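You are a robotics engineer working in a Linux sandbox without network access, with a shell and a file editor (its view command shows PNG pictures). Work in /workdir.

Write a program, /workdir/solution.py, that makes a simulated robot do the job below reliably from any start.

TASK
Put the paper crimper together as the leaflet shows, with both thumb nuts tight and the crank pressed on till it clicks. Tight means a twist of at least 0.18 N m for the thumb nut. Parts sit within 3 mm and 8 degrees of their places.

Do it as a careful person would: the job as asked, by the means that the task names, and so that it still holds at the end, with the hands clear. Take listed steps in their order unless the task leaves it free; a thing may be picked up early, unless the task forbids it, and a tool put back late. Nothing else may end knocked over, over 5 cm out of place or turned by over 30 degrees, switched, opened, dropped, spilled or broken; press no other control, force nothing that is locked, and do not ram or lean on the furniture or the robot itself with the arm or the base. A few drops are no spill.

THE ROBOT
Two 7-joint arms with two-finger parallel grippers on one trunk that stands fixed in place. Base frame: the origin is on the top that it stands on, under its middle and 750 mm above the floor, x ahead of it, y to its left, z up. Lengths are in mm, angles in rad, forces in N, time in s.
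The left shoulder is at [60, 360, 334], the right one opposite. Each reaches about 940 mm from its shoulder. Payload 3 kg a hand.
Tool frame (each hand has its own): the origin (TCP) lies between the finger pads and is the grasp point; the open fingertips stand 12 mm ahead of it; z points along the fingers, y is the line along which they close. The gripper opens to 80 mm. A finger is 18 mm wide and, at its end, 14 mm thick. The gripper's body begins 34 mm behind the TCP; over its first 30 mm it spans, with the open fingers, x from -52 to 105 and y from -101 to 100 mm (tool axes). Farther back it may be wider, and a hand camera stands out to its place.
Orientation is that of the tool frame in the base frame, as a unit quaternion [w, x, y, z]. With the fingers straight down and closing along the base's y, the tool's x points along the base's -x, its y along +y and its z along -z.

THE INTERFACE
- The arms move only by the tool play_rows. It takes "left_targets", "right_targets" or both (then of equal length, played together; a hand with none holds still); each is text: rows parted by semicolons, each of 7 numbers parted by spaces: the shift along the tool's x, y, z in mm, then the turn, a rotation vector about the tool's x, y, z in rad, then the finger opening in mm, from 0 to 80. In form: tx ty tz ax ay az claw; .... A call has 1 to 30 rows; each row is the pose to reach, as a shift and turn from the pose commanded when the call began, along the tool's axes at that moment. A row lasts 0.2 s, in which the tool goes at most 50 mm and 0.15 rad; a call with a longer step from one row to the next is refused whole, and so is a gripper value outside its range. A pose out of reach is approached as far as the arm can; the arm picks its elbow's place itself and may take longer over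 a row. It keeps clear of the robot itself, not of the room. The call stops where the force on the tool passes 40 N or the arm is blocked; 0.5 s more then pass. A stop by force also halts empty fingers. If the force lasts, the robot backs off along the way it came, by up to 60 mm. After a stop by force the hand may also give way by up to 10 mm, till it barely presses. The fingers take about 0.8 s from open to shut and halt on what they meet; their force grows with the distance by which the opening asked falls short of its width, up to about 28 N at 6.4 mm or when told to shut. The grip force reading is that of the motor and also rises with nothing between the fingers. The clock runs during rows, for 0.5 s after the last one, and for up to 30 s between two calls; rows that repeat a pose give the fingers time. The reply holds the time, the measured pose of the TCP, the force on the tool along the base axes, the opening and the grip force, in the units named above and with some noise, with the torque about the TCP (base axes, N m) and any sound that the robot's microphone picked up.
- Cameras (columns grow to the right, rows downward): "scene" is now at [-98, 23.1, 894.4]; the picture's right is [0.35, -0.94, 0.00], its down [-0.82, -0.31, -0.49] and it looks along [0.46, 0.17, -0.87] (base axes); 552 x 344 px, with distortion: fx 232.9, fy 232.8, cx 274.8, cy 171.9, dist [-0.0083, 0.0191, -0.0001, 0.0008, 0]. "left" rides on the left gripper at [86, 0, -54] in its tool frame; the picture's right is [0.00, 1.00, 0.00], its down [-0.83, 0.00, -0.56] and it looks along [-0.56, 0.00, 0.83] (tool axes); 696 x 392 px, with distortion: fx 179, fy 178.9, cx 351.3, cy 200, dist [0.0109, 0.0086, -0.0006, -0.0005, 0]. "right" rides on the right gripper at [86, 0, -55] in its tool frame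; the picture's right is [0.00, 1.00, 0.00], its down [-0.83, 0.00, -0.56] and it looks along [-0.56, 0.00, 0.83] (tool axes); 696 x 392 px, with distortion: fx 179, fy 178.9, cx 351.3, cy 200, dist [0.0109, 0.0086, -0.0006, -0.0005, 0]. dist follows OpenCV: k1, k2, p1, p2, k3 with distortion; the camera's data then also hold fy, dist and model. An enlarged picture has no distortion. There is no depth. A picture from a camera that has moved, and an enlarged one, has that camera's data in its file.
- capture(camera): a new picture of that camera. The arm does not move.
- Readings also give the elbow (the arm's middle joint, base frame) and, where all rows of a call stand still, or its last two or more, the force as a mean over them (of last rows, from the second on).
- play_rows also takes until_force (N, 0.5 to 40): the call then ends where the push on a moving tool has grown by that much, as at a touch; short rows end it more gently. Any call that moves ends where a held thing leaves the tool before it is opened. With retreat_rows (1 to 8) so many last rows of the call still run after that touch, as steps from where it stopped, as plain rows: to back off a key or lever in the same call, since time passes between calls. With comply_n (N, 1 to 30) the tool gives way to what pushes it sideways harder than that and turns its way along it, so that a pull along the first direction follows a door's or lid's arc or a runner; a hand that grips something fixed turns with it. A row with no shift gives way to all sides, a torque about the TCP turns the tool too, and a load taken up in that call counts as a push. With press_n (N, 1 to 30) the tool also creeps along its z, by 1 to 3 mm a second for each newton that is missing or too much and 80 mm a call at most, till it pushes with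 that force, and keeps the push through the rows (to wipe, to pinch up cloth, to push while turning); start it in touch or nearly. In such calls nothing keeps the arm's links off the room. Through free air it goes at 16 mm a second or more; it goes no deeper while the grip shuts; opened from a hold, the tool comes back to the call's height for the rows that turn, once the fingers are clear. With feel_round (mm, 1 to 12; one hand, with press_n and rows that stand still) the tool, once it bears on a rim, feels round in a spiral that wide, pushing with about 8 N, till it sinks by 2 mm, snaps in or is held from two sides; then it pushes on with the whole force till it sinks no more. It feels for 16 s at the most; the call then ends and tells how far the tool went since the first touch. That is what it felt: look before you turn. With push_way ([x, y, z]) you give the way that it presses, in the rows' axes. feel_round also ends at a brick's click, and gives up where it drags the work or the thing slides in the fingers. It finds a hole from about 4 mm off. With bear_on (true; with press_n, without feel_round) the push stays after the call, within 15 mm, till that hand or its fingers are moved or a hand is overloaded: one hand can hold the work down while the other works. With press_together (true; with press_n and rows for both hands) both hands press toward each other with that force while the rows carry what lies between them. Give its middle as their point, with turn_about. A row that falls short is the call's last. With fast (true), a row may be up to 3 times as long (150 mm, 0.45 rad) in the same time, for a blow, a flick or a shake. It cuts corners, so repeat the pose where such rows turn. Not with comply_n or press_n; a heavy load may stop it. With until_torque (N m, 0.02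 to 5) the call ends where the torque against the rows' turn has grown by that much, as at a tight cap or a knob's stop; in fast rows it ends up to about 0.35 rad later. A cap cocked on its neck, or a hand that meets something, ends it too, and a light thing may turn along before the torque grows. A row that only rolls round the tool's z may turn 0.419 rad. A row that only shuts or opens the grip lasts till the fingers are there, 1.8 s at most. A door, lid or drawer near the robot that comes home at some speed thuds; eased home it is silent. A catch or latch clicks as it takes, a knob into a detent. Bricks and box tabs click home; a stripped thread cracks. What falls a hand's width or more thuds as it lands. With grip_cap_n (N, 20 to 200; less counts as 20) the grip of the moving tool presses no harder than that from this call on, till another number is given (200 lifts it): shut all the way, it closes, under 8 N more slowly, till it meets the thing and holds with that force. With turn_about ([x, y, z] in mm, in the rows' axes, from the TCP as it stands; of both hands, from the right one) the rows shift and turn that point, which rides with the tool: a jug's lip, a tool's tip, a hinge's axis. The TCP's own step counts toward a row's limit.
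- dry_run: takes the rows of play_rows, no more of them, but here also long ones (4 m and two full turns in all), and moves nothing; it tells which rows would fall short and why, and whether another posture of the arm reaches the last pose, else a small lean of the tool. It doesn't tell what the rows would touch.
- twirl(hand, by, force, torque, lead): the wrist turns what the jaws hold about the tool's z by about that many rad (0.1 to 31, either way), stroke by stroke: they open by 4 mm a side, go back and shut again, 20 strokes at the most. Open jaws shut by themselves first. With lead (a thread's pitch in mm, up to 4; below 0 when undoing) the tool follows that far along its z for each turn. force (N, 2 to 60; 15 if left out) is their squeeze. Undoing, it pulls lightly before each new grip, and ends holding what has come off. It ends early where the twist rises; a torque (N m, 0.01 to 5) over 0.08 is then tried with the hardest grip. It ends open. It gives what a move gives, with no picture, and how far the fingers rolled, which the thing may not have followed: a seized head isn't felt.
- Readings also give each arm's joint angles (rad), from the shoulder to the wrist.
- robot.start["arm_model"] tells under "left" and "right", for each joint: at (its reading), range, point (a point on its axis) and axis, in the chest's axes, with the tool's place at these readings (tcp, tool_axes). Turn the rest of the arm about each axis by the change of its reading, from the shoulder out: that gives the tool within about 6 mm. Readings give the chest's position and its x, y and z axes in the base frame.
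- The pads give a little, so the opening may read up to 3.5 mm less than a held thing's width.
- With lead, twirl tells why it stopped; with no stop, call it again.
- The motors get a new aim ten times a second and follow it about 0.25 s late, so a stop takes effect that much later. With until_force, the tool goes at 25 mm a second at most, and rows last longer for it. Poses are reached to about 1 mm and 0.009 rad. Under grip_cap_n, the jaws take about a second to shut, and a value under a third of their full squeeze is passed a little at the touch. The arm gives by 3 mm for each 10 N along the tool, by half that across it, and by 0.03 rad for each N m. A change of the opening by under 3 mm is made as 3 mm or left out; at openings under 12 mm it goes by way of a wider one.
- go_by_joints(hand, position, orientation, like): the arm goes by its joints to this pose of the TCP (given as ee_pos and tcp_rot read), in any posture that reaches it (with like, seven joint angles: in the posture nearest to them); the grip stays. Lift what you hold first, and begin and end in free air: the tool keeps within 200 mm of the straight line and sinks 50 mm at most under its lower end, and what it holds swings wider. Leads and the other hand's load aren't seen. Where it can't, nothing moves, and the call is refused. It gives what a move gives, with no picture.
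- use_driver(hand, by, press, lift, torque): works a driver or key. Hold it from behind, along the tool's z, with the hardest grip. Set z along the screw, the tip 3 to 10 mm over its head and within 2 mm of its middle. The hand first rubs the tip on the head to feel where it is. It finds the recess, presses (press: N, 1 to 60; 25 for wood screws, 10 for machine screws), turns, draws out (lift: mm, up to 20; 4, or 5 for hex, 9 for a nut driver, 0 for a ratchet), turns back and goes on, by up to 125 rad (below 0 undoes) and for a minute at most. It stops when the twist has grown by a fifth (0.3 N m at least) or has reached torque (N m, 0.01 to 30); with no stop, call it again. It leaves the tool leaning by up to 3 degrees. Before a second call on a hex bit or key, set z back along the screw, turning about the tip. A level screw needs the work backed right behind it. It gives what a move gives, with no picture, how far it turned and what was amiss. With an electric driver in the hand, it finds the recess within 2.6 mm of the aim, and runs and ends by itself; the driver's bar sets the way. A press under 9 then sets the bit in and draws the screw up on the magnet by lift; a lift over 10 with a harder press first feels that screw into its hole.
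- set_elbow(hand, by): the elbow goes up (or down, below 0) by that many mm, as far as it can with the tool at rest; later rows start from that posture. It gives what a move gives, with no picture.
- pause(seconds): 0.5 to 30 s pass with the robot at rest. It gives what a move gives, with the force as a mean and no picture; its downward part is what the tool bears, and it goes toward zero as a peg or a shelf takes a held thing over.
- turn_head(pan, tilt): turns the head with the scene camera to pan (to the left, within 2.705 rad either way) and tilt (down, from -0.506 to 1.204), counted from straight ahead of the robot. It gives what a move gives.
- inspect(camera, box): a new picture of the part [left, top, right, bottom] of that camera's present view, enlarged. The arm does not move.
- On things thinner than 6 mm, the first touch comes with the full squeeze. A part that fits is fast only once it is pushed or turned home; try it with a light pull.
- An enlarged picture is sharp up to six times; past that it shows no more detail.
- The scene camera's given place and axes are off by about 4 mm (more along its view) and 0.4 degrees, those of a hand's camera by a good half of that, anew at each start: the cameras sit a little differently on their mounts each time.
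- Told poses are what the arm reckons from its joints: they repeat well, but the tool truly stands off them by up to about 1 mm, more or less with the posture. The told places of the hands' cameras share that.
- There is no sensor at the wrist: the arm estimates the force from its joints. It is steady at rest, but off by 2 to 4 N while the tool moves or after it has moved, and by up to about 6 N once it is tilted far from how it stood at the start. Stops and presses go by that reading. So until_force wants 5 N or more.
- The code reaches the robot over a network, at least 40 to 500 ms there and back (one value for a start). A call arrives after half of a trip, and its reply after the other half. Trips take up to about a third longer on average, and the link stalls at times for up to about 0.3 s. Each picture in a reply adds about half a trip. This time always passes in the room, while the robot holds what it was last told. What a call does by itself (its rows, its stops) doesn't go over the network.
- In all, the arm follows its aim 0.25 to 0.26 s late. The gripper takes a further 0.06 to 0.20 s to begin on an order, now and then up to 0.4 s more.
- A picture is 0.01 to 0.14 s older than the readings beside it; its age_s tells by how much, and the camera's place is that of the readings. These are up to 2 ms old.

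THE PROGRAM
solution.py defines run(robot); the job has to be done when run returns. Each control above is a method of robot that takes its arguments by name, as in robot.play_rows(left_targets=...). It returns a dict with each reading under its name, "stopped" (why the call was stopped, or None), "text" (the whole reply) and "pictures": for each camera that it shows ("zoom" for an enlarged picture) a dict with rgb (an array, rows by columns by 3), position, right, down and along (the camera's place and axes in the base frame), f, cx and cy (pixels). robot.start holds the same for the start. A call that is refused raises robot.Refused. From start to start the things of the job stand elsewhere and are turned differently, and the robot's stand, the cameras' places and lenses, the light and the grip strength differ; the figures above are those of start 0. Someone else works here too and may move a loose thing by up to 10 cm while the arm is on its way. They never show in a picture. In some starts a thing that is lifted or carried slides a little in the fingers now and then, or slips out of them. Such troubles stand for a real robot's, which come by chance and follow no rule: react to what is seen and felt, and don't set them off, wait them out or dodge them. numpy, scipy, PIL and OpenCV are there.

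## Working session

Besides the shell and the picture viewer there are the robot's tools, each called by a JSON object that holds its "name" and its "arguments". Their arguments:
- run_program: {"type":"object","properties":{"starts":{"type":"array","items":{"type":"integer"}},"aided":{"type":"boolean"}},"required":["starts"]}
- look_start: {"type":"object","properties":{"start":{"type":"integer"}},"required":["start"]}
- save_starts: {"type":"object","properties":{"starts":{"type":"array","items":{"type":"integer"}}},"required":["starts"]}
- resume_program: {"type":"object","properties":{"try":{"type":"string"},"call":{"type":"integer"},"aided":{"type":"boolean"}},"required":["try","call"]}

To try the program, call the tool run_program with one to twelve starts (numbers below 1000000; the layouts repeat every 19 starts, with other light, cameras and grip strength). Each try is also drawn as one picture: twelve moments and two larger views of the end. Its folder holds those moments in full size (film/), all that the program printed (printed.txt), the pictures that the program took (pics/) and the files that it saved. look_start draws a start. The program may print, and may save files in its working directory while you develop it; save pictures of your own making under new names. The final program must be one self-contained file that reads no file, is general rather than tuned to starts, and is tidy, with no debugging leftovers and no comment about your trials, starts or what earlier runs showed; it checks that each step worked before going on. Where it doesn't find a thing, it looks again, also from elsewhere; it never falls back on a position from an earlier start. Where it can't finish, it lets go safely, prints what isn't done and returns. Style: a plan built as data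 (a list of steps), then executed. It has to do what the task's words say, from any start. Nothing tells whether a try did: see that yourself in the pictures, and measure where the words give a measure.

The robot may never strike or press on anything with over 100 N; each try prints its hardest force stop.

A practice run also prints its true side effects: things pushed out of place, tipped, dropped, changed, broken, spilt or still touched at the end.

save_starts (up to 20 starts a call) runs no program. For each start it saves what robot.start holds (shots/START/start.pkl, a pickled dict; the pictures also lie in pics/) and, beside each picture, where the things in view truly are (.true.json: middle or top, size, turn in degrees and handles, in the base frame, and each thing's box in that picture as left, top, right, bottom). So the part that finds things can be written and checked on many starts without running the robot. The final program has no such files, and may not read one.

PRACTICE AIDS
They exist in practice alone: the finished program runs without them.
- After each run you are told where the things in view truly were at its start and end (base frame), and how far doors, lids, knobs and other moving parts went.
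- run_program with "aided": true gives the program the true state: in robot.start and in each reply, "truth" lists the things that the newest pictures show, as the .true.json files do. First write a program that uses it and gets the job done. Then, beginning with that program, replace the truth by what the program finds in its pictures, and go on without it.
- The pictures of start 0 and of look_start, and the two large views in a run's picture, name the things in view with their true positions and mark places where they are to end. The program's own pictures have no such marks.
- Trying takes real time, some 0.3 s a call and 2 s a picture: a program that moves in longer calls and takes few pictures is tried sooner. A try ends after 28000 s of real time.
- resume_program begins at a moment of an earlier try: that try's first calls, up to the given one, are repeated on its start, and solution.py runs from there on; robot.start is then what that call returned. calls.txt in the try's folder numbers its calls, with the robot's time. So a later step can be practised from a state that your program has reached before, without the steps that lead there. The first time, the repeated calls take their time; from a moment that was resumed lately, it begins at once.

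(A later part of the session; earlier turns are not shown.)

{"name": "run_program", "arguments": {"starts": [40,47,49,50,51,52,53,54,55,56,46,41], "aided": true}}

```text
start 40: the program ran to its end; ended at 758 s after 551 calls; force stops 0; side effects: none; picture: runs/036_start40/film.png
truly, at the start (base frame, mm): crimper base middle [315.0, 40.0, 38.0], turned -90.0 degrees; idler roller middle [220.0, 238.0, 30.0], turned -16.0 degrees; drive roller middle [210.0, 153.0, 36.0], turned -115.0 degrees; spacer sleeve middle [405.0, -205.0, 26.0], turned 18.0 degrees; spacer sleeve middle [224.0, -276.0, 8.0], turned 179.0 degrees; bridge plate middle [360.0, 245.0, 22.0], turned -90.0 degrees; thumb nut middle [206.0, -137.0, 8.0], turned 139.0 degrees; thumb nut middle [262.0, -181.0, 13.0], turned -47.0 degrees; crank middle [285.0, -77.0, 12.0], turned -32.0 degrees; glue nozzle middle [530.0, -395.0, 169.0], turned to 120.0 degrees (shut 0.0, open 120.0); glue bottle collar middle [530.0, -395.0, 150.0], turned -128.0 degrees; glue bottle middle [530.0, -395.0, 78.0], turned -128.0 degrees; crimper leaflet middle [544.0, 30.0, 133.0], turned -93.0 degrees; narrow three-petal cone middle [650.0, -360.0, 27.0], its own corners [[624.0, -332.0, 2.0], [638.0, -398.0, 2.0], [675.0, -388.0, 2.0], [680.0, -333.0, 1.0]], 67% lying open; flattened three-petal cone middle [650.0, -260.0, 12.0], its own corners [[642.0, -239.0, 1.0], [615.0, -288.0, 0.0], [701.0, -304.0, 5.0], [647.0, -238.0, 3.0]], 64% lying open; wide three-petal cone middle [650.0, -460.0, 18.0], its own corners [[614.0, -426.0, 16.0], [622.0, -500.0, 9.0], [641.0, -499.0, 30.0], [675.0, -454.0, 3.0]], 52% lying open
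truly, at the end (base frame, mm): crimper base middle [315.0, 38.0, 38.0], turned -91.0 degrees; idler roller middle [315.0, 59.0, 41.0], turned -113.0 degrees; drive roller middle [315.0, 17.0, 49.0], turned -53.0 degrees; spacer sleeve middle [317.0, 102.0, 35.0], turned 78.0 degrees; bridge plate middle [315.0, 38.0, 59.0], turned -91.0 degrees; thumb nut middle [317.0, 102.0, 70.0], turned 174.0 degrees; thumb nut middle [314.0, -26.0, 70.0], turned -72.0 degrees; crank middle [318.0, 0.0, 90.0], turned -78.0 degrees
truly, parts that move: glue nozzle turns from 0 (shut) to 120 (open) degrees: 120 at the start, 120 to 120 on the way, 120 at the end
first thumb nut on its post: the thumb nut is no longer in the hand
The paper crimper is put together.
end at 758.2

start 47: the program ran to its end; ended at 975 s after 557 calls; force stops 0; side effects: none; picture: runs/036_start47/film.png
truly, at the start (base frame, mm): crimper base middle [310.0, 44.0, 38.0], turned -91.0 degrees; idler roller middle [218.0, 345.0, 28.0], turned -171.0 degrees; drive roller middle [285.0, 231.0, 38.0], turned 6.0 degrees; spacer sleeve middle [193.0, -234.0, 8.0], turned -94.0 degrees; spacer sleeve middle [406.0, -95.0, 26.0], turned -176.0 degrees; bridge plate middle [360.0, 245.0, 22.0], turned -90.0 degrees; thumb nut middle [367.0, -264.0, 8.0], turned -34.0 degrees; thumb nut middle [297.0, -242.0, 13.0], turned -23.0 degrees; crank middle [297.0, -181.0, 15.0], turned -135.0 degrees; glue nozzle middle [530.0, -395.0, 169.0], turned to 120.0 degrees (shut 0.0, open 120.0); glue bottle collar middle [530.0, -395.0, 150.0], turned -128.0 degrees; crimper leaflet middle [547.0, 52.0, 133.0], turned -85.0 degrees; glue bottle middle [530.0, -395.0, 78.0], turned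 -128.0 degrees; narrow three-petal cone middle [650.0, -360.0, 27.0], its own corners [[624.0, -332.0, 2.0], [638.0, -398.0, 2.0], [675.0, -388.0, 2.0], [680.0, -333.0, 1.0]], 67% lying open; roller board middle [315.0, 245.0, 11.0], turned -90.0 degrees; glue dish middle [610.0, 395.0, 18.0], turned -90.0 degrees
truly, at the end (base frame, mm): crimper base middle [309.0, 43.0, 38.0], turned -93.0 degrees; idler roller middle [310.0, 64.0, 41.0], turned 90.0 degrees; drive roller middle [308.0, 22.0, 49.0], turned -1.0 degrees; spacer sleeve middle [312.0, 107.0, 35.0], turned -130.0 degrees; bridge plate middle [309.0, 43.0, 59.0], turned -93.0 degrees; thumb nut middle [306.0, -21.0, 70.0], turned -166.0 degrees; thumb nut middle [312.0, 107.0, 70.0], turned -34.0 degrees; crank middle [311.0, 5.0, 90.0], turned -80.0 degrees
truly, parts that move: glue nozzle turns from 0 (shut) to 120 (open) degrees: 120 at the start, 120 to 120 on the way, 120 at the end
first thumb nut on its post: the thumb nut is no longer in the hand
The paper crimper is put together.
end at 975.1

start 49: the program ran to its end; ended at 753 s after 504 calls; force stops 0; side effects: none; picture: runs/036_start49/film.png
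truly, at the start (base frame, mm): crimper base middle [267.0, 104.0, 38.0], turned -93.0 degrees; idler roller middle [248.0, 319.0, 30.0], turned 95.0 degrees; drive roller middle [213.0, 247.0, 38.0], turned -90.0 degrees; spacer sleeve middle [301.0, -68.0, 26.0], turned 68.0 degrees; spacer sleeve middle [288.0, -238.0, 8.0], turned 0.0 degrees; bridge plate middle [310.0, 295.0, 22.0], turned -90.0 degrees; thumb nut middle [345.0, -203.0, 13.0], turned 75.0 degrees; thumb nut middle [232.0, -89.0, 13.0], turned 31.0 degrees; crank middle [349.0, -32.0, 13.0], turned -90.0 degrees; glue nozzle middle [480.0, -345.0, 169.0], turned to 120.0 degrees (shut 0.0, open 120.0); glue bottle collar middle [480.0, -345.0, 150.0], turned -128.0 degrees; glue bottle middle [480.0, -345.0, 78.0], turned -128.0 degrees; crimper leaflet middle [497.0, 150.0, 133.0], turned -93.0 degrees; flattened three-petal cone middle [600.0, -210.0, 12.0], its own corners [[592.0, -189.0, 1.0], [565.0, -238.0, 0.0], [651.0, -254.0, 5.0], [597.0, -189.0, 3.0]], 64% lying open; narrow three-petal cone middle [600.0, -310.0, 27.0], its own corners [[574.0, -282.0, 2.0], [588.0, -348.0, 2.0], [625.0, -338.0, 2.0], [630.0, -283.0, 1.0]], 67% lying open; wide two-petal cone middle [710.0, -230.0, 11.0], its own corners [[680.0, -223.0, 23.0], [700.0, -257.0, 1.0], [711.0, -264.0, 15.0], [728.0, -215.0, 4.0]], 48% lying open
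truly, at the end (base frame, mm): crimper base middle [267.0, 103.0, 38.0], turned -94.0 degrees; idler roller middle [268.0, 124.0, 41.0], turned -32.0 degrees; drive roller middle [265.0, 82.0, 49.0], turned -89.0 degrees; spacer sleeve middle [262.0, 40.0, 35.0], turned 124.0 degrees; bridge plate middle [266.0, 104.0, 59.0], turned -94.0 degrees; thumb nut middle [271.0, 167.0, 70.0], turned 161.0 degrees; thumb nut middle [263.0, 39.0, 70.0], turned 22.0 degrees; crank middle [268.0, 65.0, 90.0], turned -80.0 degrees; art brush middle [-60.0, -590.0, 5.0], turned -90.0 degrees
truly, parts that move: glue nozzle turns from 0 (shut) to 120 (open) degrees: 120 at the start, 120 to 120 on the way, 120 at the end
The paper crimper is put together.
end at 752.7

start 50: the program ran to its end; ended at 746 s after 484 calls; force stops 0; side effects: none; picture: runs/036_start50/film.png
truly, at the start (base frame, mm): crimper base middle [315.0, 40.0, 38.0], turned -90.0 degrees; idler roller middle [224.0, 298.0, 30.0], turned 171.0 degrees; drive roller middle [248.0, 166.0, 38.0], turned -104.0 degrees; spacer sleeve middle [241.0, -81.0, 26.0], turned 136.0 degrees; spacer sleeve middle [360.0, -208.0, 26.0], turned -93.0 degrees; bridge plate middle [360.0, 245.0, 22.0], turned -90.0 degrees; thumb nut middle [209.0, -155.0, 11.0], turned 98.0 degrees; thumb nut middle [362.0, -83.0, 13.0], turned -116.0 degrees; crank middle [361.0, -247.0, 14.0], turned 169.0 degrees; glue nozzle middle [530.0, -395.0, 169.0], turned to 120.0 degrees (shut 0.0, open 120.0); glue bottle collar middle [530.0, -395.0, 150.0], turned -128.0 degrees; crimper leaflet middle [548.0, 75.0, 133.0], turned -85.0 degrees; glue bottle middle [530.0, -395.0, 78.0], turned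 -128.0 degrees; narrow three-petal cone middle [650.0, -360.0, 27.0], its own corners [[624.0, -332.0, 2.0], [638.0, -398.0, 2.0], [675.0, -388.0, 2.0], [680.0, -333.0, 1.0]], 67% lying open; wide three-petal cone middle [650.0, -460.0, 18.0], its own corners [[614.0, -426.0, 16.0], [622.0, -500.0, 9.0], [641.0, -500.0, 30.0], [675.0, -454.0, 3.0]], 52% lying open; flattened three-petal cone middle [650.0, -260.0, 12.0], its own corners [[642.0, -239.0, 1.0], [615.0, -288.0, 0.0], [701.0, -304.0, 5.0], [647.0, -239.0, 3.0]], 64% lying open
truly, at the end (base frame, mm): crimper base middle [314.0, 41.0, 38.0], turned -91.0 degrees; idler roller middle [315.0, 63.0, 41.0], turned 121.0 degrees; drive roller middle [314.0, 21.0, 49.0], turned -114.0 degrees; spacer sleeve middle [314.0, -22.0, 35.0], turned 156.0 degrees; bridge plate middle [314.0, 42.0, 59.0], turned -91.0 degrees; thumb nut middle [315.0, 105.0, 70.0], turned 47.0 degrees; thumb nut middle [313.0, -23.0, 70.0], turned -144.0 degrees; crank middle [318.0, 4.0, 90.0], turned -78.0 degrees
truly, parts that move: glue nozzle turns from 0 (shut) to 120 (open) degrees: 120 at the start, 120 to 120 on the way, 120 at the end; sixty second key slides from 0 (shut) to 2 (open) mm: -0 at the start, -0 to -0 on the way, -0 at the end; thirty second key slides from 0 (shut) to 2 (open) mm: -0 at the start, -0 to -0 on the way, -0 at the end
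The paper crimper is put together.
end at 745.8

start 51: the program ran to its end; ended at 872 s after 525 calls; force stops 0; side effects: none; picture: runs/036_start51/film.png
truly, at the start (base frame, mm): crimper base middle [265.0, -10.0, 38.0], turned -90.0 degrees; idler roller middle [197.0, 277.0, 30.0], turned 21.0 degrees; drive roller middle [234.0, 117.0, 38.0], turned 87.0 degrees; spacer sleeve middle [187.0, -136.0, 26.0], turned 8.0 degrees; spacer sleeve middle [355.0, -100.0, 8.0], turned 4.0 degrees; bridge plate middle [310.0, 195.0, 22.0], turned -90.0 degrees; thumb nut middle [290.0, -140.0, 13.0], turned -166.0 degrees; thumb nut middle [278.0, -299.0, 13.0], turned 168.0 degrees; crank middle [213.0, -314.0, 11.0], turned 150.0 degrees; glue nozzle middle [480.0, -445.0, 169.0], turned to 120.0 degrees (shut 0.0, open 120.0); glue bottle collar middle [480.0, -445.0, 150.0], turned -128.0 degrees; crimper leaflet middle [498.0, -15.0, 133.0], turned -91.0 degrees; glue bottle middle [480.0, -445.0, 78.0], turned -128.0 degrees; narrow three-petal cone middle [600.0, -410.0, 27.0], its own corners [[574.0, -382.0, 2.0], [588.0, -448.0, 2.0], [625.0, -438.0, 2.0], [630.0, -383.0, 1.0]], 67% lying open; orange middle [647.0, -626.0, 106.0], turned -41.0 degrees; wide three-petal cone middle [600.0, -510.0, 18.0], its own corners [[564.0, -476.0, 16.0], [572.0, -550.0, 9.0], [591.0, -549.0, 30.0], [625.0, -504.0, 3.0]], 52% lying open
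truly, at the end (base frame, mm): crimper base middle [265.0, -9.0, 38.0], turned -91.0 degrees; idler roller middle [266.0, 12.0, 41.0], turned -38.0 degrees; drive roller middle [265.0, -30.0, 49.0], turned 104.0 degrees; bridge plate middle [265.0, -8.0, 59.0], turned -92.0 degrees; thumb nut middle [264.0, -73.0, 70.0], turned 147.0 degrees; thumb nut middle [267.0, 55.0, 70.0], turned 96.0 degrees; crank middle [269.0, -46.0, 90.0], turned -78.0 degrees; art brush middle [-60.0, -690.0, 5.0], turned -90.0 degrees
truly, parts that move: glue nozzle turns from 0 (shut) to 120 (open) degrees: 120 at the start, 120 to 120 on the way, 120 at the end; glue gun trigger slides from 0 (shut) to 12 (open) mm: -0 at the start, -0 to -0 on the way, -0 at the end
The paper crimper is put together.
end at 872.1

start 52: the program ran to its end; ended at 971 s after 549 calls; force stops 0; side effects: none; picture: runs/036_start52/film.png
truly, at the start (base frame, mm): crimper base middle [301.0, 42.0, 38.0], turned -90.0 degrees; idler roller middle [243.0, 325.0, 30.0], turned -147.0 degrees; drive roller middle [237.0, 172.0, 38.0], turned 73.0 degrees; spacer sleeve middle [325.0, -280.0, 8.0], turned -1.0 degrees; spacer sleeve middle [402.0, -122.0, 26.0], turned -1.0 degrees; bridge plate middle [360.0, 245.0, 22.0], turned -90.0 degrees; thumb nut middle [224.0, -133.0, 13.0], turned -105.0 degrees; thumb nut middle [380.0, -211.0, 13.0], turned -57.0 degrees; crank middle [258.0, -241.0, 15.0], turned 175.0 degrees; glue nozzle middle [530.0, -395.0, 169.0], turned to 120.0 degrees (shut 0.0, open 120.0); glue bottle collar middle [530.0, -395.0, 150.0], turned -128.0 degrees; crimper leaflet middle [548.0, 40.0, 133.0], turned -89.0 degrees; glue bottle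 middle [530.0, -395.0, 78.0], turned -128.0 degrees; fittings board middle [315.0, -165.0, 12.0], turned -90.0 degrees; flattened three-petal cone middle [650.0, -260.0, 12.0], its own corners [[642.0, -239.0, 1.0], [615.0, -288.0, 0.0], [701.0, -304.0, 5.0], [647.0, -238.0, 3.0]], 64% lying open; narrow three-petal cone middle [650.0, -360.0, 27.0], its own corners [[624.0, -332.0, 2.0], [638.0, -398.0, 2.0], [675.0, -388.0, 2.0], [680.0, -333.0, 1.0]], 67% lying open
truly, at the end (base frame, mm): crimper base middle [301.0, 43.0, 38.0], turned -91.0 degrees; idler roller middle [302.0, 65.0, 41.0], turned -144.0 degrees; drive roller middle [301.0, 22.0, 49.0], turned 4.0 degrees; spacer sleeve middle [300.0, -21.0, 35.0], turned 96.0 degrees; bridge plate middle [301.0, 44.0, 59.0], turned -92.0 degrees; thumb nut middle [303.0, 107.0, 70.0], turned -146.0 degrees; thumb nut middle [300.0, -21.0, 70.0], turned -87.0 degrees; crank middle [304.0, 6.0, 90.0], turned -78.0 degrees
truly, parts that move: glue nozzle turns from 0 (shut) to 120 (open) degrees: 120 at the start, 120 to 120 on the way, 120 at the end; sixty second key slides from 0 (shut) to 2 (open) mm: -0 at the start, -0 to -0 on the way, -0 at the end; thirty second key slides from 0 (shut) to 2 (open) mm: -0 at the start, -0 to -0 on the way, -0 at the end
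second sleeve on its post: the left arm finds no way
The paper crimper is put together.
end at 970.7

start 53: the program ran to its end; ended at 1007 s after 594 calls; force stops 0; side effects: none; picture: runs/036_start53/film.png
truly, at the start (base frame, mm): crimper base middle [302.0, 38.0, 38.0], turned -88.0 degrees; idler roller middle [256.0, 345.0, 28.0], turned 21.0 degrees; drive roller middle [219.0, 219.0, 38.0], turned -135.0 degrees; spacer sleeve middle [222.0, -245.0, 26.0], turned -170.0 degrees; spacer sleeve middle [195.0, -141.0, 8.0], turned -85.0 degrees; bridge plate middle [360.0, 245.0, 22.0], turned -90.0 degrees; thumb nut middle [413.0, -222.0, 13.0], turned 44.0 degrees; thumb nut middle [339.0, -170.0, 13.0], turned -4.0 degrees; crank middle [318.0, -247.0, 13.0], turned 87.0 degrees; glue nozzle middle [530.0, -395.0, 169.0], turned to 120.0 degrees (shut 0.0, open 120.0); glue bottle collar middle [530.0, -395.0, 150.0], turned -128.0 degrees; crimper leaflet middle [540.0, 125.0, 133.0], turned -92.0 degrees; glue bottle middle [530.0, -395.0, 78.0], turned -128.0 degrees; narrow three-petal cone middle [650.0, -360.0, 27.0], its own corners [[624.0, -332.0, 2.0], [638.0, -398.0, 2.0], [675.0, -388.0, 2.0], [680.0, -333.0, 1.0]], 67% lying open; flattened three-petal cone middle [650.0, -260.0, 12.0], its own corners [[642.0, -239.0, 1.0], [615.0, -288.0, 0.0], [701.0, -304.0, 5.0], [647.0, -238.0, 3.0]], 64% lying open; wide three-petal cone middle [650.0, -460.0, 18.0], its own corners [[614.0, -426.0, 16.0], [622.0, -500.0, 9.0], [641.0, -499.0, 30.0], [675.0, -454.0, 3.0]], 52% lying open
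truly, at the end (base frame, mm): crimper base middle [302.0, 39.0, 38.0], turned -88.0 degrees; idler roller middle [301.0, 60.0, 41.0], turned -12.0 degrees; drive roller middle [303.0, 18.0, 49.0], turned -148.0 degrees; bridge plate middle [302.0, 39.0, 59.0], turned -89.0 degrees; thumb nut middle [300.0, 103.0, 70.0], turned -156.0 degrees; thumb nut middle [304.0, -25.0, 70.0], turned -5.0 degrees; crank middle [307.0, 1.0, 90.0], turned -75.0 degrees
truly, parts that move: glue nozzle turns from 0 (shut) to 120 (open) degrees: 120 at the start, 120 to 120 on the way, 120 at the end
bridge over the posts and shafts: the bridge is no longer in the hand
first thumb nut on its post: the thumb nut is no longer in the hand
second thumb nut on its post: the fingers did not close on the thumb nut
The paper crimper is put together.
end at 1007.2

start 54: the program ran to its end; ended at 702 s after 487 calls; force stops 0; side effects: none; picture: runs/036_start54/film.png
truly, at the start (base frame, mm): crimper base middle [309.0, 96.0, 38.0], turned 84.0 degrees; idler roller middle [229.0, 381.0, 30.0], turned -24.0 degrees; drive roller middle [374.0, 359.0, 36.0], turned 163.0 degrees; spacer sleeve middle [263.0, -41.0, 26.0], turned 122.0 degrees; spacer sleeve middle [348.0, -151.0, 26.0], turned -163.0 degrees; bridge plate middle [310.0, 295.0, 22.0], turned -90.0 degrees; thumb nut middle [321.0, -204.0, 10.0], turned -54.0 degrees; thumb nut middle [273.0, -204.0, 10.0], turned 61.0 degrees; crank middle [287.0, -95.0, 15.0], turned 123.0 degrees; glue nozzle middle [480.0, -345.0, 169.0], turned to 120.0 degrees (shut 0.0, open 120.0); glue bottle collar middle [480.0, -345.0, 150.0], turned -128.0 degrees; crimper leaflet middle [491.0, 101.0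, 133.0], turned -92.0 degrees; glue bottle middle [480.0, -345.0, 78.0], turned -128.0 degrees; flattened three-petal cone middle [600.0, -210.0, 12.0], its own corners [[592.0, -189.0, 1.0], [565.0, -238.0, 0.0], [651.0, -254.0, 5.0], [597.0, -188.0, 3.0]], 64% lying open; narrow three-petal cone middle [600.0, -310.0, 27.0], its own corners [[574.0, -282.0, 2.0], [588.0, -348.0, 2.0], [625.0, -338.0, 2.0], [630.0, -283.0, 1.0]], 67% lying open; glue dish middle [560.0, 445.0, 18.0], turned -90.0 degrees
truly, at the end (base frame, mm): crimper base middle [309.0, 94.0, 38.0], turned 84.0 degrees; idler roller middle [306.0, 73.0, 41.0], turned -75.0 degrees; drive roller middle [311.0, 115.0, 49.0], turned -5.0 degrees; bridge plate middle [309.0, 94.0, 59.0], turned -96.0 degrees; thumb nut middle [302.0, 31.0, 70.0], turned -63.0 degrees; thumb nut middle [316.0, 158.0, 70.0], turned -138.0 degrees; crank middle [309.0, 132.0, 90.0], turned 96.0 degrees; art brush middle [-60.0, -590.0, 5.0], turned -90.0 degrees
truly, parts that move: glue nozzle turns from 0 (shut) to 120 (open) degrees: 120 at the start, 120 to 120 on the way, 120 at the end
The paper crimper is put together.
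end at 702.2

start 55: the program ran to its end; ended at 811 s after 530 calls; force stops 0; side effects: none; picture: runs/036_start55/film.png
truly, at the start (base frame, mm): crimper base middle [307.0, 94.0, 38.0], turned -87.0 degrees; idler roller middle [201.0, 370.0, 28.0], turned 18.0 degrees; drive roller middle [286.0, 295.0, 38.0], turned -113.0 degrees; spacer sleeve middle [251.0, -188.0, 26.0], turned 141.0 degrees; spacer sleeve middle [358.0, -146.0, 26.0], turned 38.0 degrees; bridge plate middle [360.0, 295.0, 22.0], turned -90.0 degrees; thumb nut middle [244.0, -107.0, 13.0], turned -93.0 degrees; thumb nut middle [393.0, -213.0, 10.0], turned -146.0 degrees; crank middle [322.0, -216.0, 11.0], turned 69.0 degrees; glue nozzle middle [530.0, -345.0, 169.0], turned to 120.0 degrees (shut 0.0, open 120.0); glue bottle collar middle [530.0, -345.0, 150.0], turned -128.0 degrees; glue bottle middle [530.0, -345.0, 78.0], turned -128.0 degrees; flattened three-petal cone middle [650.0, -210.0, 12.0], its own corners [[642.0, -189.0, 1.0], [615.0, -238.0, 0.0], [701.0, -254.0, 5.0], [647.0, -189.0, 3.0]], 64% lying open; narrow three-petal cone middle [650.0, -310.0, 27.0], its own corners [[624.0, -282.0, 2.0], [638.0, -348.0, 2.0], [675.0, -338.0, 2.0], [680.0, -283.0, 1.0]], 67% lying open; crimper leaflet middle [549.0, 71.0, 133.0], turned -89.0 degrees; wide three-petal cone middle [650.0, -410.0, 18.0], its own corners [[614.0, -376.0, 16.0], [622.0, -450.0, 9.0], [641.0, -450.0, 30.0], [675.0, -404.0, 3.0]], 52% lying open
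truly, at the end (base frame, mm): crimper base middle [307.0, 94.0, 38.0], turned -88.0 degrees; idler roller middle [306.0, 115.0, 41.0], turned -111.0 degrees; drive roller middle [308.0, 73.0, 49.0], turned -126.0 degrees; spacer sleeve middle [310.0, 30.0, 35.0], turned 25.0 degrees; bridge plate middle [307.0, 95.0, 59.0], turned -88.0 degrees; thumb nut middle [305.0, 158.0, 70.0], turned -114.0 degrees; thumb nut middle [309.0, 30.0, 70.0], turned 67.0 degrees; crank middle [313.0, 57.0, 90.0], turned -75.0 degrees
truly, parts that move: glue nozzle turns from 0 (shut) to 120 (open) degrees: 120 at the start, 120 to 120 on the way, 120 at the end; thirty second key slides from 0 (shut) to 2 (open) mm: -0 at the start, -0 to -0 on the way, -0 at the end
The paper crimper is put together.
end at 810.5

start 56: the program ran to its end; ended at 962 s after 579 calls; force stops 0; side effects: none; picture: runs/036_start56/film.png
truly, at the start (base frame, mm): crimper base middle [312.0, 1.0, 38.0], turned -87.0 degrees; idler roller middle [288.0, 265.0, 30.0], turned -112.0 degrees; drive roller middle [212.0, 167.0, 38.0], turned -67.0 degrees; spacer sleeve middle [423.0, -270.0, 20.0], turned -161.0 degrees; spacer sleeve middle [391.0, -314.0, 8.0], turned 17.0 degrees; bridge plate middle [353.0, 219.0, 22.0], turned -88.0 degrees; thumb nut middle [265.0, -161.0, 13.0], turned 28.0 degrees; thumb nut middle [339.0, -248.0, 13.0], turned 44.0 degrees; crank middle [262.0, -315.0, 12.0], turned 66.0 degrees; glue nozzle middle [530.0, -445.0, 169.0], turned to 120.0 degrees (shut 0.0, open 120.0); glue bottle collar middle [530.0, -445.0, 150.0], turned -128.0 degrees; glue bottle middle [530.0, -445.0, 78.0], turned -128.0 degrees; crimper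 leaflet middle [541.0, 13.0, 133.0], turned -90.0 degrees; bird house ornament middle [559.0, -707.0, 138.0], turned -144.0 degrees; oval sign middle [550.0, -695.0, 91.0], turned -144.0 degrees; thirty second key middle [257.0, -659.0, 99.0], slid to -0.0 (shut 0.0, open 2.0)
truly, at the end (base frame, mm): crimper base middle [310.0, 1.0, 38.0], turned -88.0 degrees; idler roller middle [309.0, 22.0, 41.0], turned -165.0 degrees; drive roller middle [311.0, -19.0, 49.0], turned 31.0 degrees; spacer sleeve middle [308.0, 65.0, 35.0], turned -82.0 degrees; spacer sleeve middle [313.0, -63.0, 35.0], turned -21.0 degrees; bridge plate middle [310.0, 1.0, 59.0], turned -89.0 degrees; thumb nut middle [308.0, 65.0, 70.0], turned -10.0 degrees; thumb nut middle [313.0, -63.0, 70.0], turned 21.0 degrees; crank middle [316.0, -36.0, 90.0], turned -75.0 degrees
truly, parts that move: glue nozzle turns from 0 (shut) to 120 (open) degrees: 120 at the start, 120 to 120 on the way, 120 at the end; thirty second key slides from 0 (shut) to 2 (open) mm: -0 at the start, -0 to -0 on the way, -0 at the end; sixty second key slides from 0 (shut) to 2 (open) mm: -0 at the start, -0 to -0 on the way, -0 at the end
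The paper crimper is put together.
end at 961.7

start 46: the program ran to its end; ended at 937 s after 589 calls; force stops 0; side effects: none; picture: runs/036_start46/film.png
truly, at the start (base frame, mm): crimper base middle [314.0, -6.0, 38.0], turned -85.0 degrees; idler roller middle [206.0, 295.0, 28.0], turned 94.0 degrees; drive roller middle [305.0, 140.0, 38.0], turned -172.0 degrees; spacer sleeve middle [271.0, -146.0, 26.0], turned -31.0 degrees; spacer sleeve middle [371.0, -266.0, 26.0], turned -105.0 degrees; bridge plate middle [360.0, 195.0, 22.0], turned -90.0 degrees; thumb nut middle [279.0, -302.0, 11.0], turned 8.0 degrees; thumb nut middle [347.0, -123.0, 13.0], turned -101.0 degrees; crank middle [321.0, -202.0, 15.0], turned -35.0 degrees; glue nozzle middle [530.0, -445.0, 169.0], turned to 120.0 degrees (shut 0.0, open 120.0); glue bottle collar middle [530.0, -445.0, 150.0], turned -128.0 degrees; glue bottle middle [530.0, -445.0, 78.0], turned -128.0 degrees; crimper leaflet middle [534.0, 17.0, 133.0], turned -91.0 degrees; narrow three-petal cone middle [650.0, -410.0, 27.0], its own corners [[624.0, -382.0, 2.0], [638.0, -448.0, 2.0], [675.0, -438.0, 2.0], [680.0, -383.0, 1.0]], 67% lying open; wide three-petal cone middle [650.0, -510.0, 18.0], its own corners [[614.0, -476.0, 16.0], [622.0, -550.0, 9.0], [641.0, -549.0, 30.0], [675.0, -504.0, 3.0]], 52% lying open; flattened three-petal cone middle [650.0, -310.0, 12.0], its own corners [[642.0, -289.0, 1.0], [615.0, -338.0, 0.0], [701.0, -354.0, 5.0], [647.0, -288.0, 3.0]], 64% lying open
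truly, at the end (base frame, mm): crimper base middle [312.0, -8.0, 38.0], turned -88.0 degrees; idler roller middle [311.0, 13.0, 41.0], turned 43.0 degrees; drive roller middle [313.0, -29.0, 49.0], turned 157.0 degrees; bridge plate middle [312.0, -8.0, 59.0], turned -88.0 degrees; thumb nut middle [314.0, -72.0, 70.0], turned -5.0 degrees; thumb nut middle [310.0, 56.0, 70.0], turned -98.0 degrees; crank middle [317.0, -46.0, 90.0], turned -75.0 degrees
truly, parts that move: glue nozzle turns from 0 (shut) to 120 (open) degrees: 120 at the start, 120 to 120 on the way, 120 at the end
first sleeve on its post: the sleeve is no longer in the hand
second sleeve on its post: the sleeve is no longer in the hand
The paper crimper is put together.
end at 936.4

start 41: the program ran to its end; ended at 741 s after 522 calls; force stops 0; side effects: none; picture: runs/036_start41/film.png
truly, at the start (base frame, mm): crimper base middle [345.0, 36.0, 38.0], turned -78.0 degrees; idler roller middle [263.0, 320.0, 30.0], turned -156.0 degrees; drive roller middle [220.0, 226.0, 38.0], turned 73.0 degrees; spacer sleeve middle [221.0, -230.0, 26.0], turned -132.0 degrees; spacer sleeve middle [352.0, -78.0, 26.0], turned 5.0 degrees; bridge plate middle [360.0, 245.0, 22.0], turned -90.0 degrees; thumb nut middle [402.0, -222.0, 13.0], turned 50.0 degrees; thumb nut middle [236.0, -99.0, 13.0], turned 10.0 degrees; crank middle [364.0, -132.0, 15.0], turned 94.0 degrees; glue nozzle middle [530.0, -395.0, 169.0], turned to 120.0 degrees (shut 0.0, open 120.0); glue bottle collar middle [530.0, -395.0, 150.0], turned -128.0 degrees; crimper leaflet middle [542.0, 74.0, 133.0], turned -87.0 degrees; glue bottle middle [530.0, -395.0, 78.0], turned -128.0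 degrees; narrow three-petal cone middle [650.0, -360.0, 27.0], its own corners [[624.0, -332.0, 2.0], [638.0, -398.0, 2.0], [675.0, -388.0, 2.0], [680.0, -333.0, 1.0]], 67% lying open; flattened three-petal cone middle [650.0, -260.0, 12.0], its own corners [[642.0, -239.0, 1.0], [615.0, -288.0, 0.0], [701.0, -304.0, 5.0], [647.0, -239.0, 3.0]], 64% lying open; glue dish middle [610.0, 395.0, 18.0], turned -90.0 degrees
truly, at the end (base frame, mm): crimper base middle [345.0, 39.0, 38.0], turned -79.0 degrees; idler roller middle [341.0, 59.0, 41.0], turned 154.0 degrees; drive roller middle [350.0, 18.0, 49.0], turned 142.0 degrees; bridge plate middle [345.0, 39.0, 59.0], turned -80.0 degrees; thumb nut middle [333.0, 101.0, 70.0], turned 78.0 degrees; thumb nut middle [358.0, -24.0, 70.0], turned -8.0 degrees; crank middle [356.0, 2.0, 90.0], turned -66.0 degrees
truly, parts that move: glue nozzle turns from 0 (shut) to 120 (open) degrees: 120 at the start, 120 to 120 on the way, 120 at the end; sixty second key slides from 0 (shut) to 2 (open) mm: -0 at the start, -0 to -0 on the way, -0 at the end; thirty second key slides from 0 (shut) to 2 (open) mm: -0 at the start, -0 to -0 on the way, -0 at the end
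The paper crimper is put together.
end at 740.8
```

```bash
cd /workdir && ls && ls runs | tail -15 && cat dev/build.sh && wc -l src/*.py
```

```text
__pycache__
dev
pics
runs
shots
solution.py
src
start0
035_start6
035_start7
035_start8
036_start40
036_start41
036_start46
036_start47
036_start49
036_start50
036_start51
036_start52
036_start53
036_start54
036_start55
036_start56
#!/bin/sh
# build.sh final | build.sh [resume-state] [stop-after-step]
cd /workdir
cat src/*.py > solution.py
[ "$1" = final ] && exit 0
cat dev/trace.py >> solution.py
[ -n "$1" ] && [ "$1" != - ] && sed -i "s#^RESUME = None#RESUME = '/workdir/$1'#" solution.py
[ -n "$2" ] && sed -i "s#^STOP_AFTER = None#STOP_AFTER = $2#" solution.py
python3 -m py_compile solution.py && wc -l solution.py
   65 src/10_geometry.py
  232 src/20_shapes.py
  152 src/30_vision.py
  262 src/40_survey.py
  228 src/50_arm.py
  358 src/60_plan.py
  660 src/70_job.py
 1957 total
```

```bash
cd /workdir && cat runs/036_start52/printed.txt | head -30; echo ------; cat runs/036_start53/printed.txt | head -30; echo -----; cat runs/036_start46/printed.txt | head -30
```

```text
second sleeve on its post: the left arm finds no way
The paper crimper is put together.
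end at 970.7
------
bridge over the posts and shafts: the bridge is no longer in the hand
first thumb nut on its post: the thumb nut is no longer in the hand
second thumb nut on its post: the fingers did not close on the thumb nut
The paper crimper is put together.
end at 1007.2
-----
first sleeve on its post: the sleeve is no longer in the hand
second sleeve on its post: the sleeve is no longer in the hand
The paper crimper is put together.
end at 936.4
```

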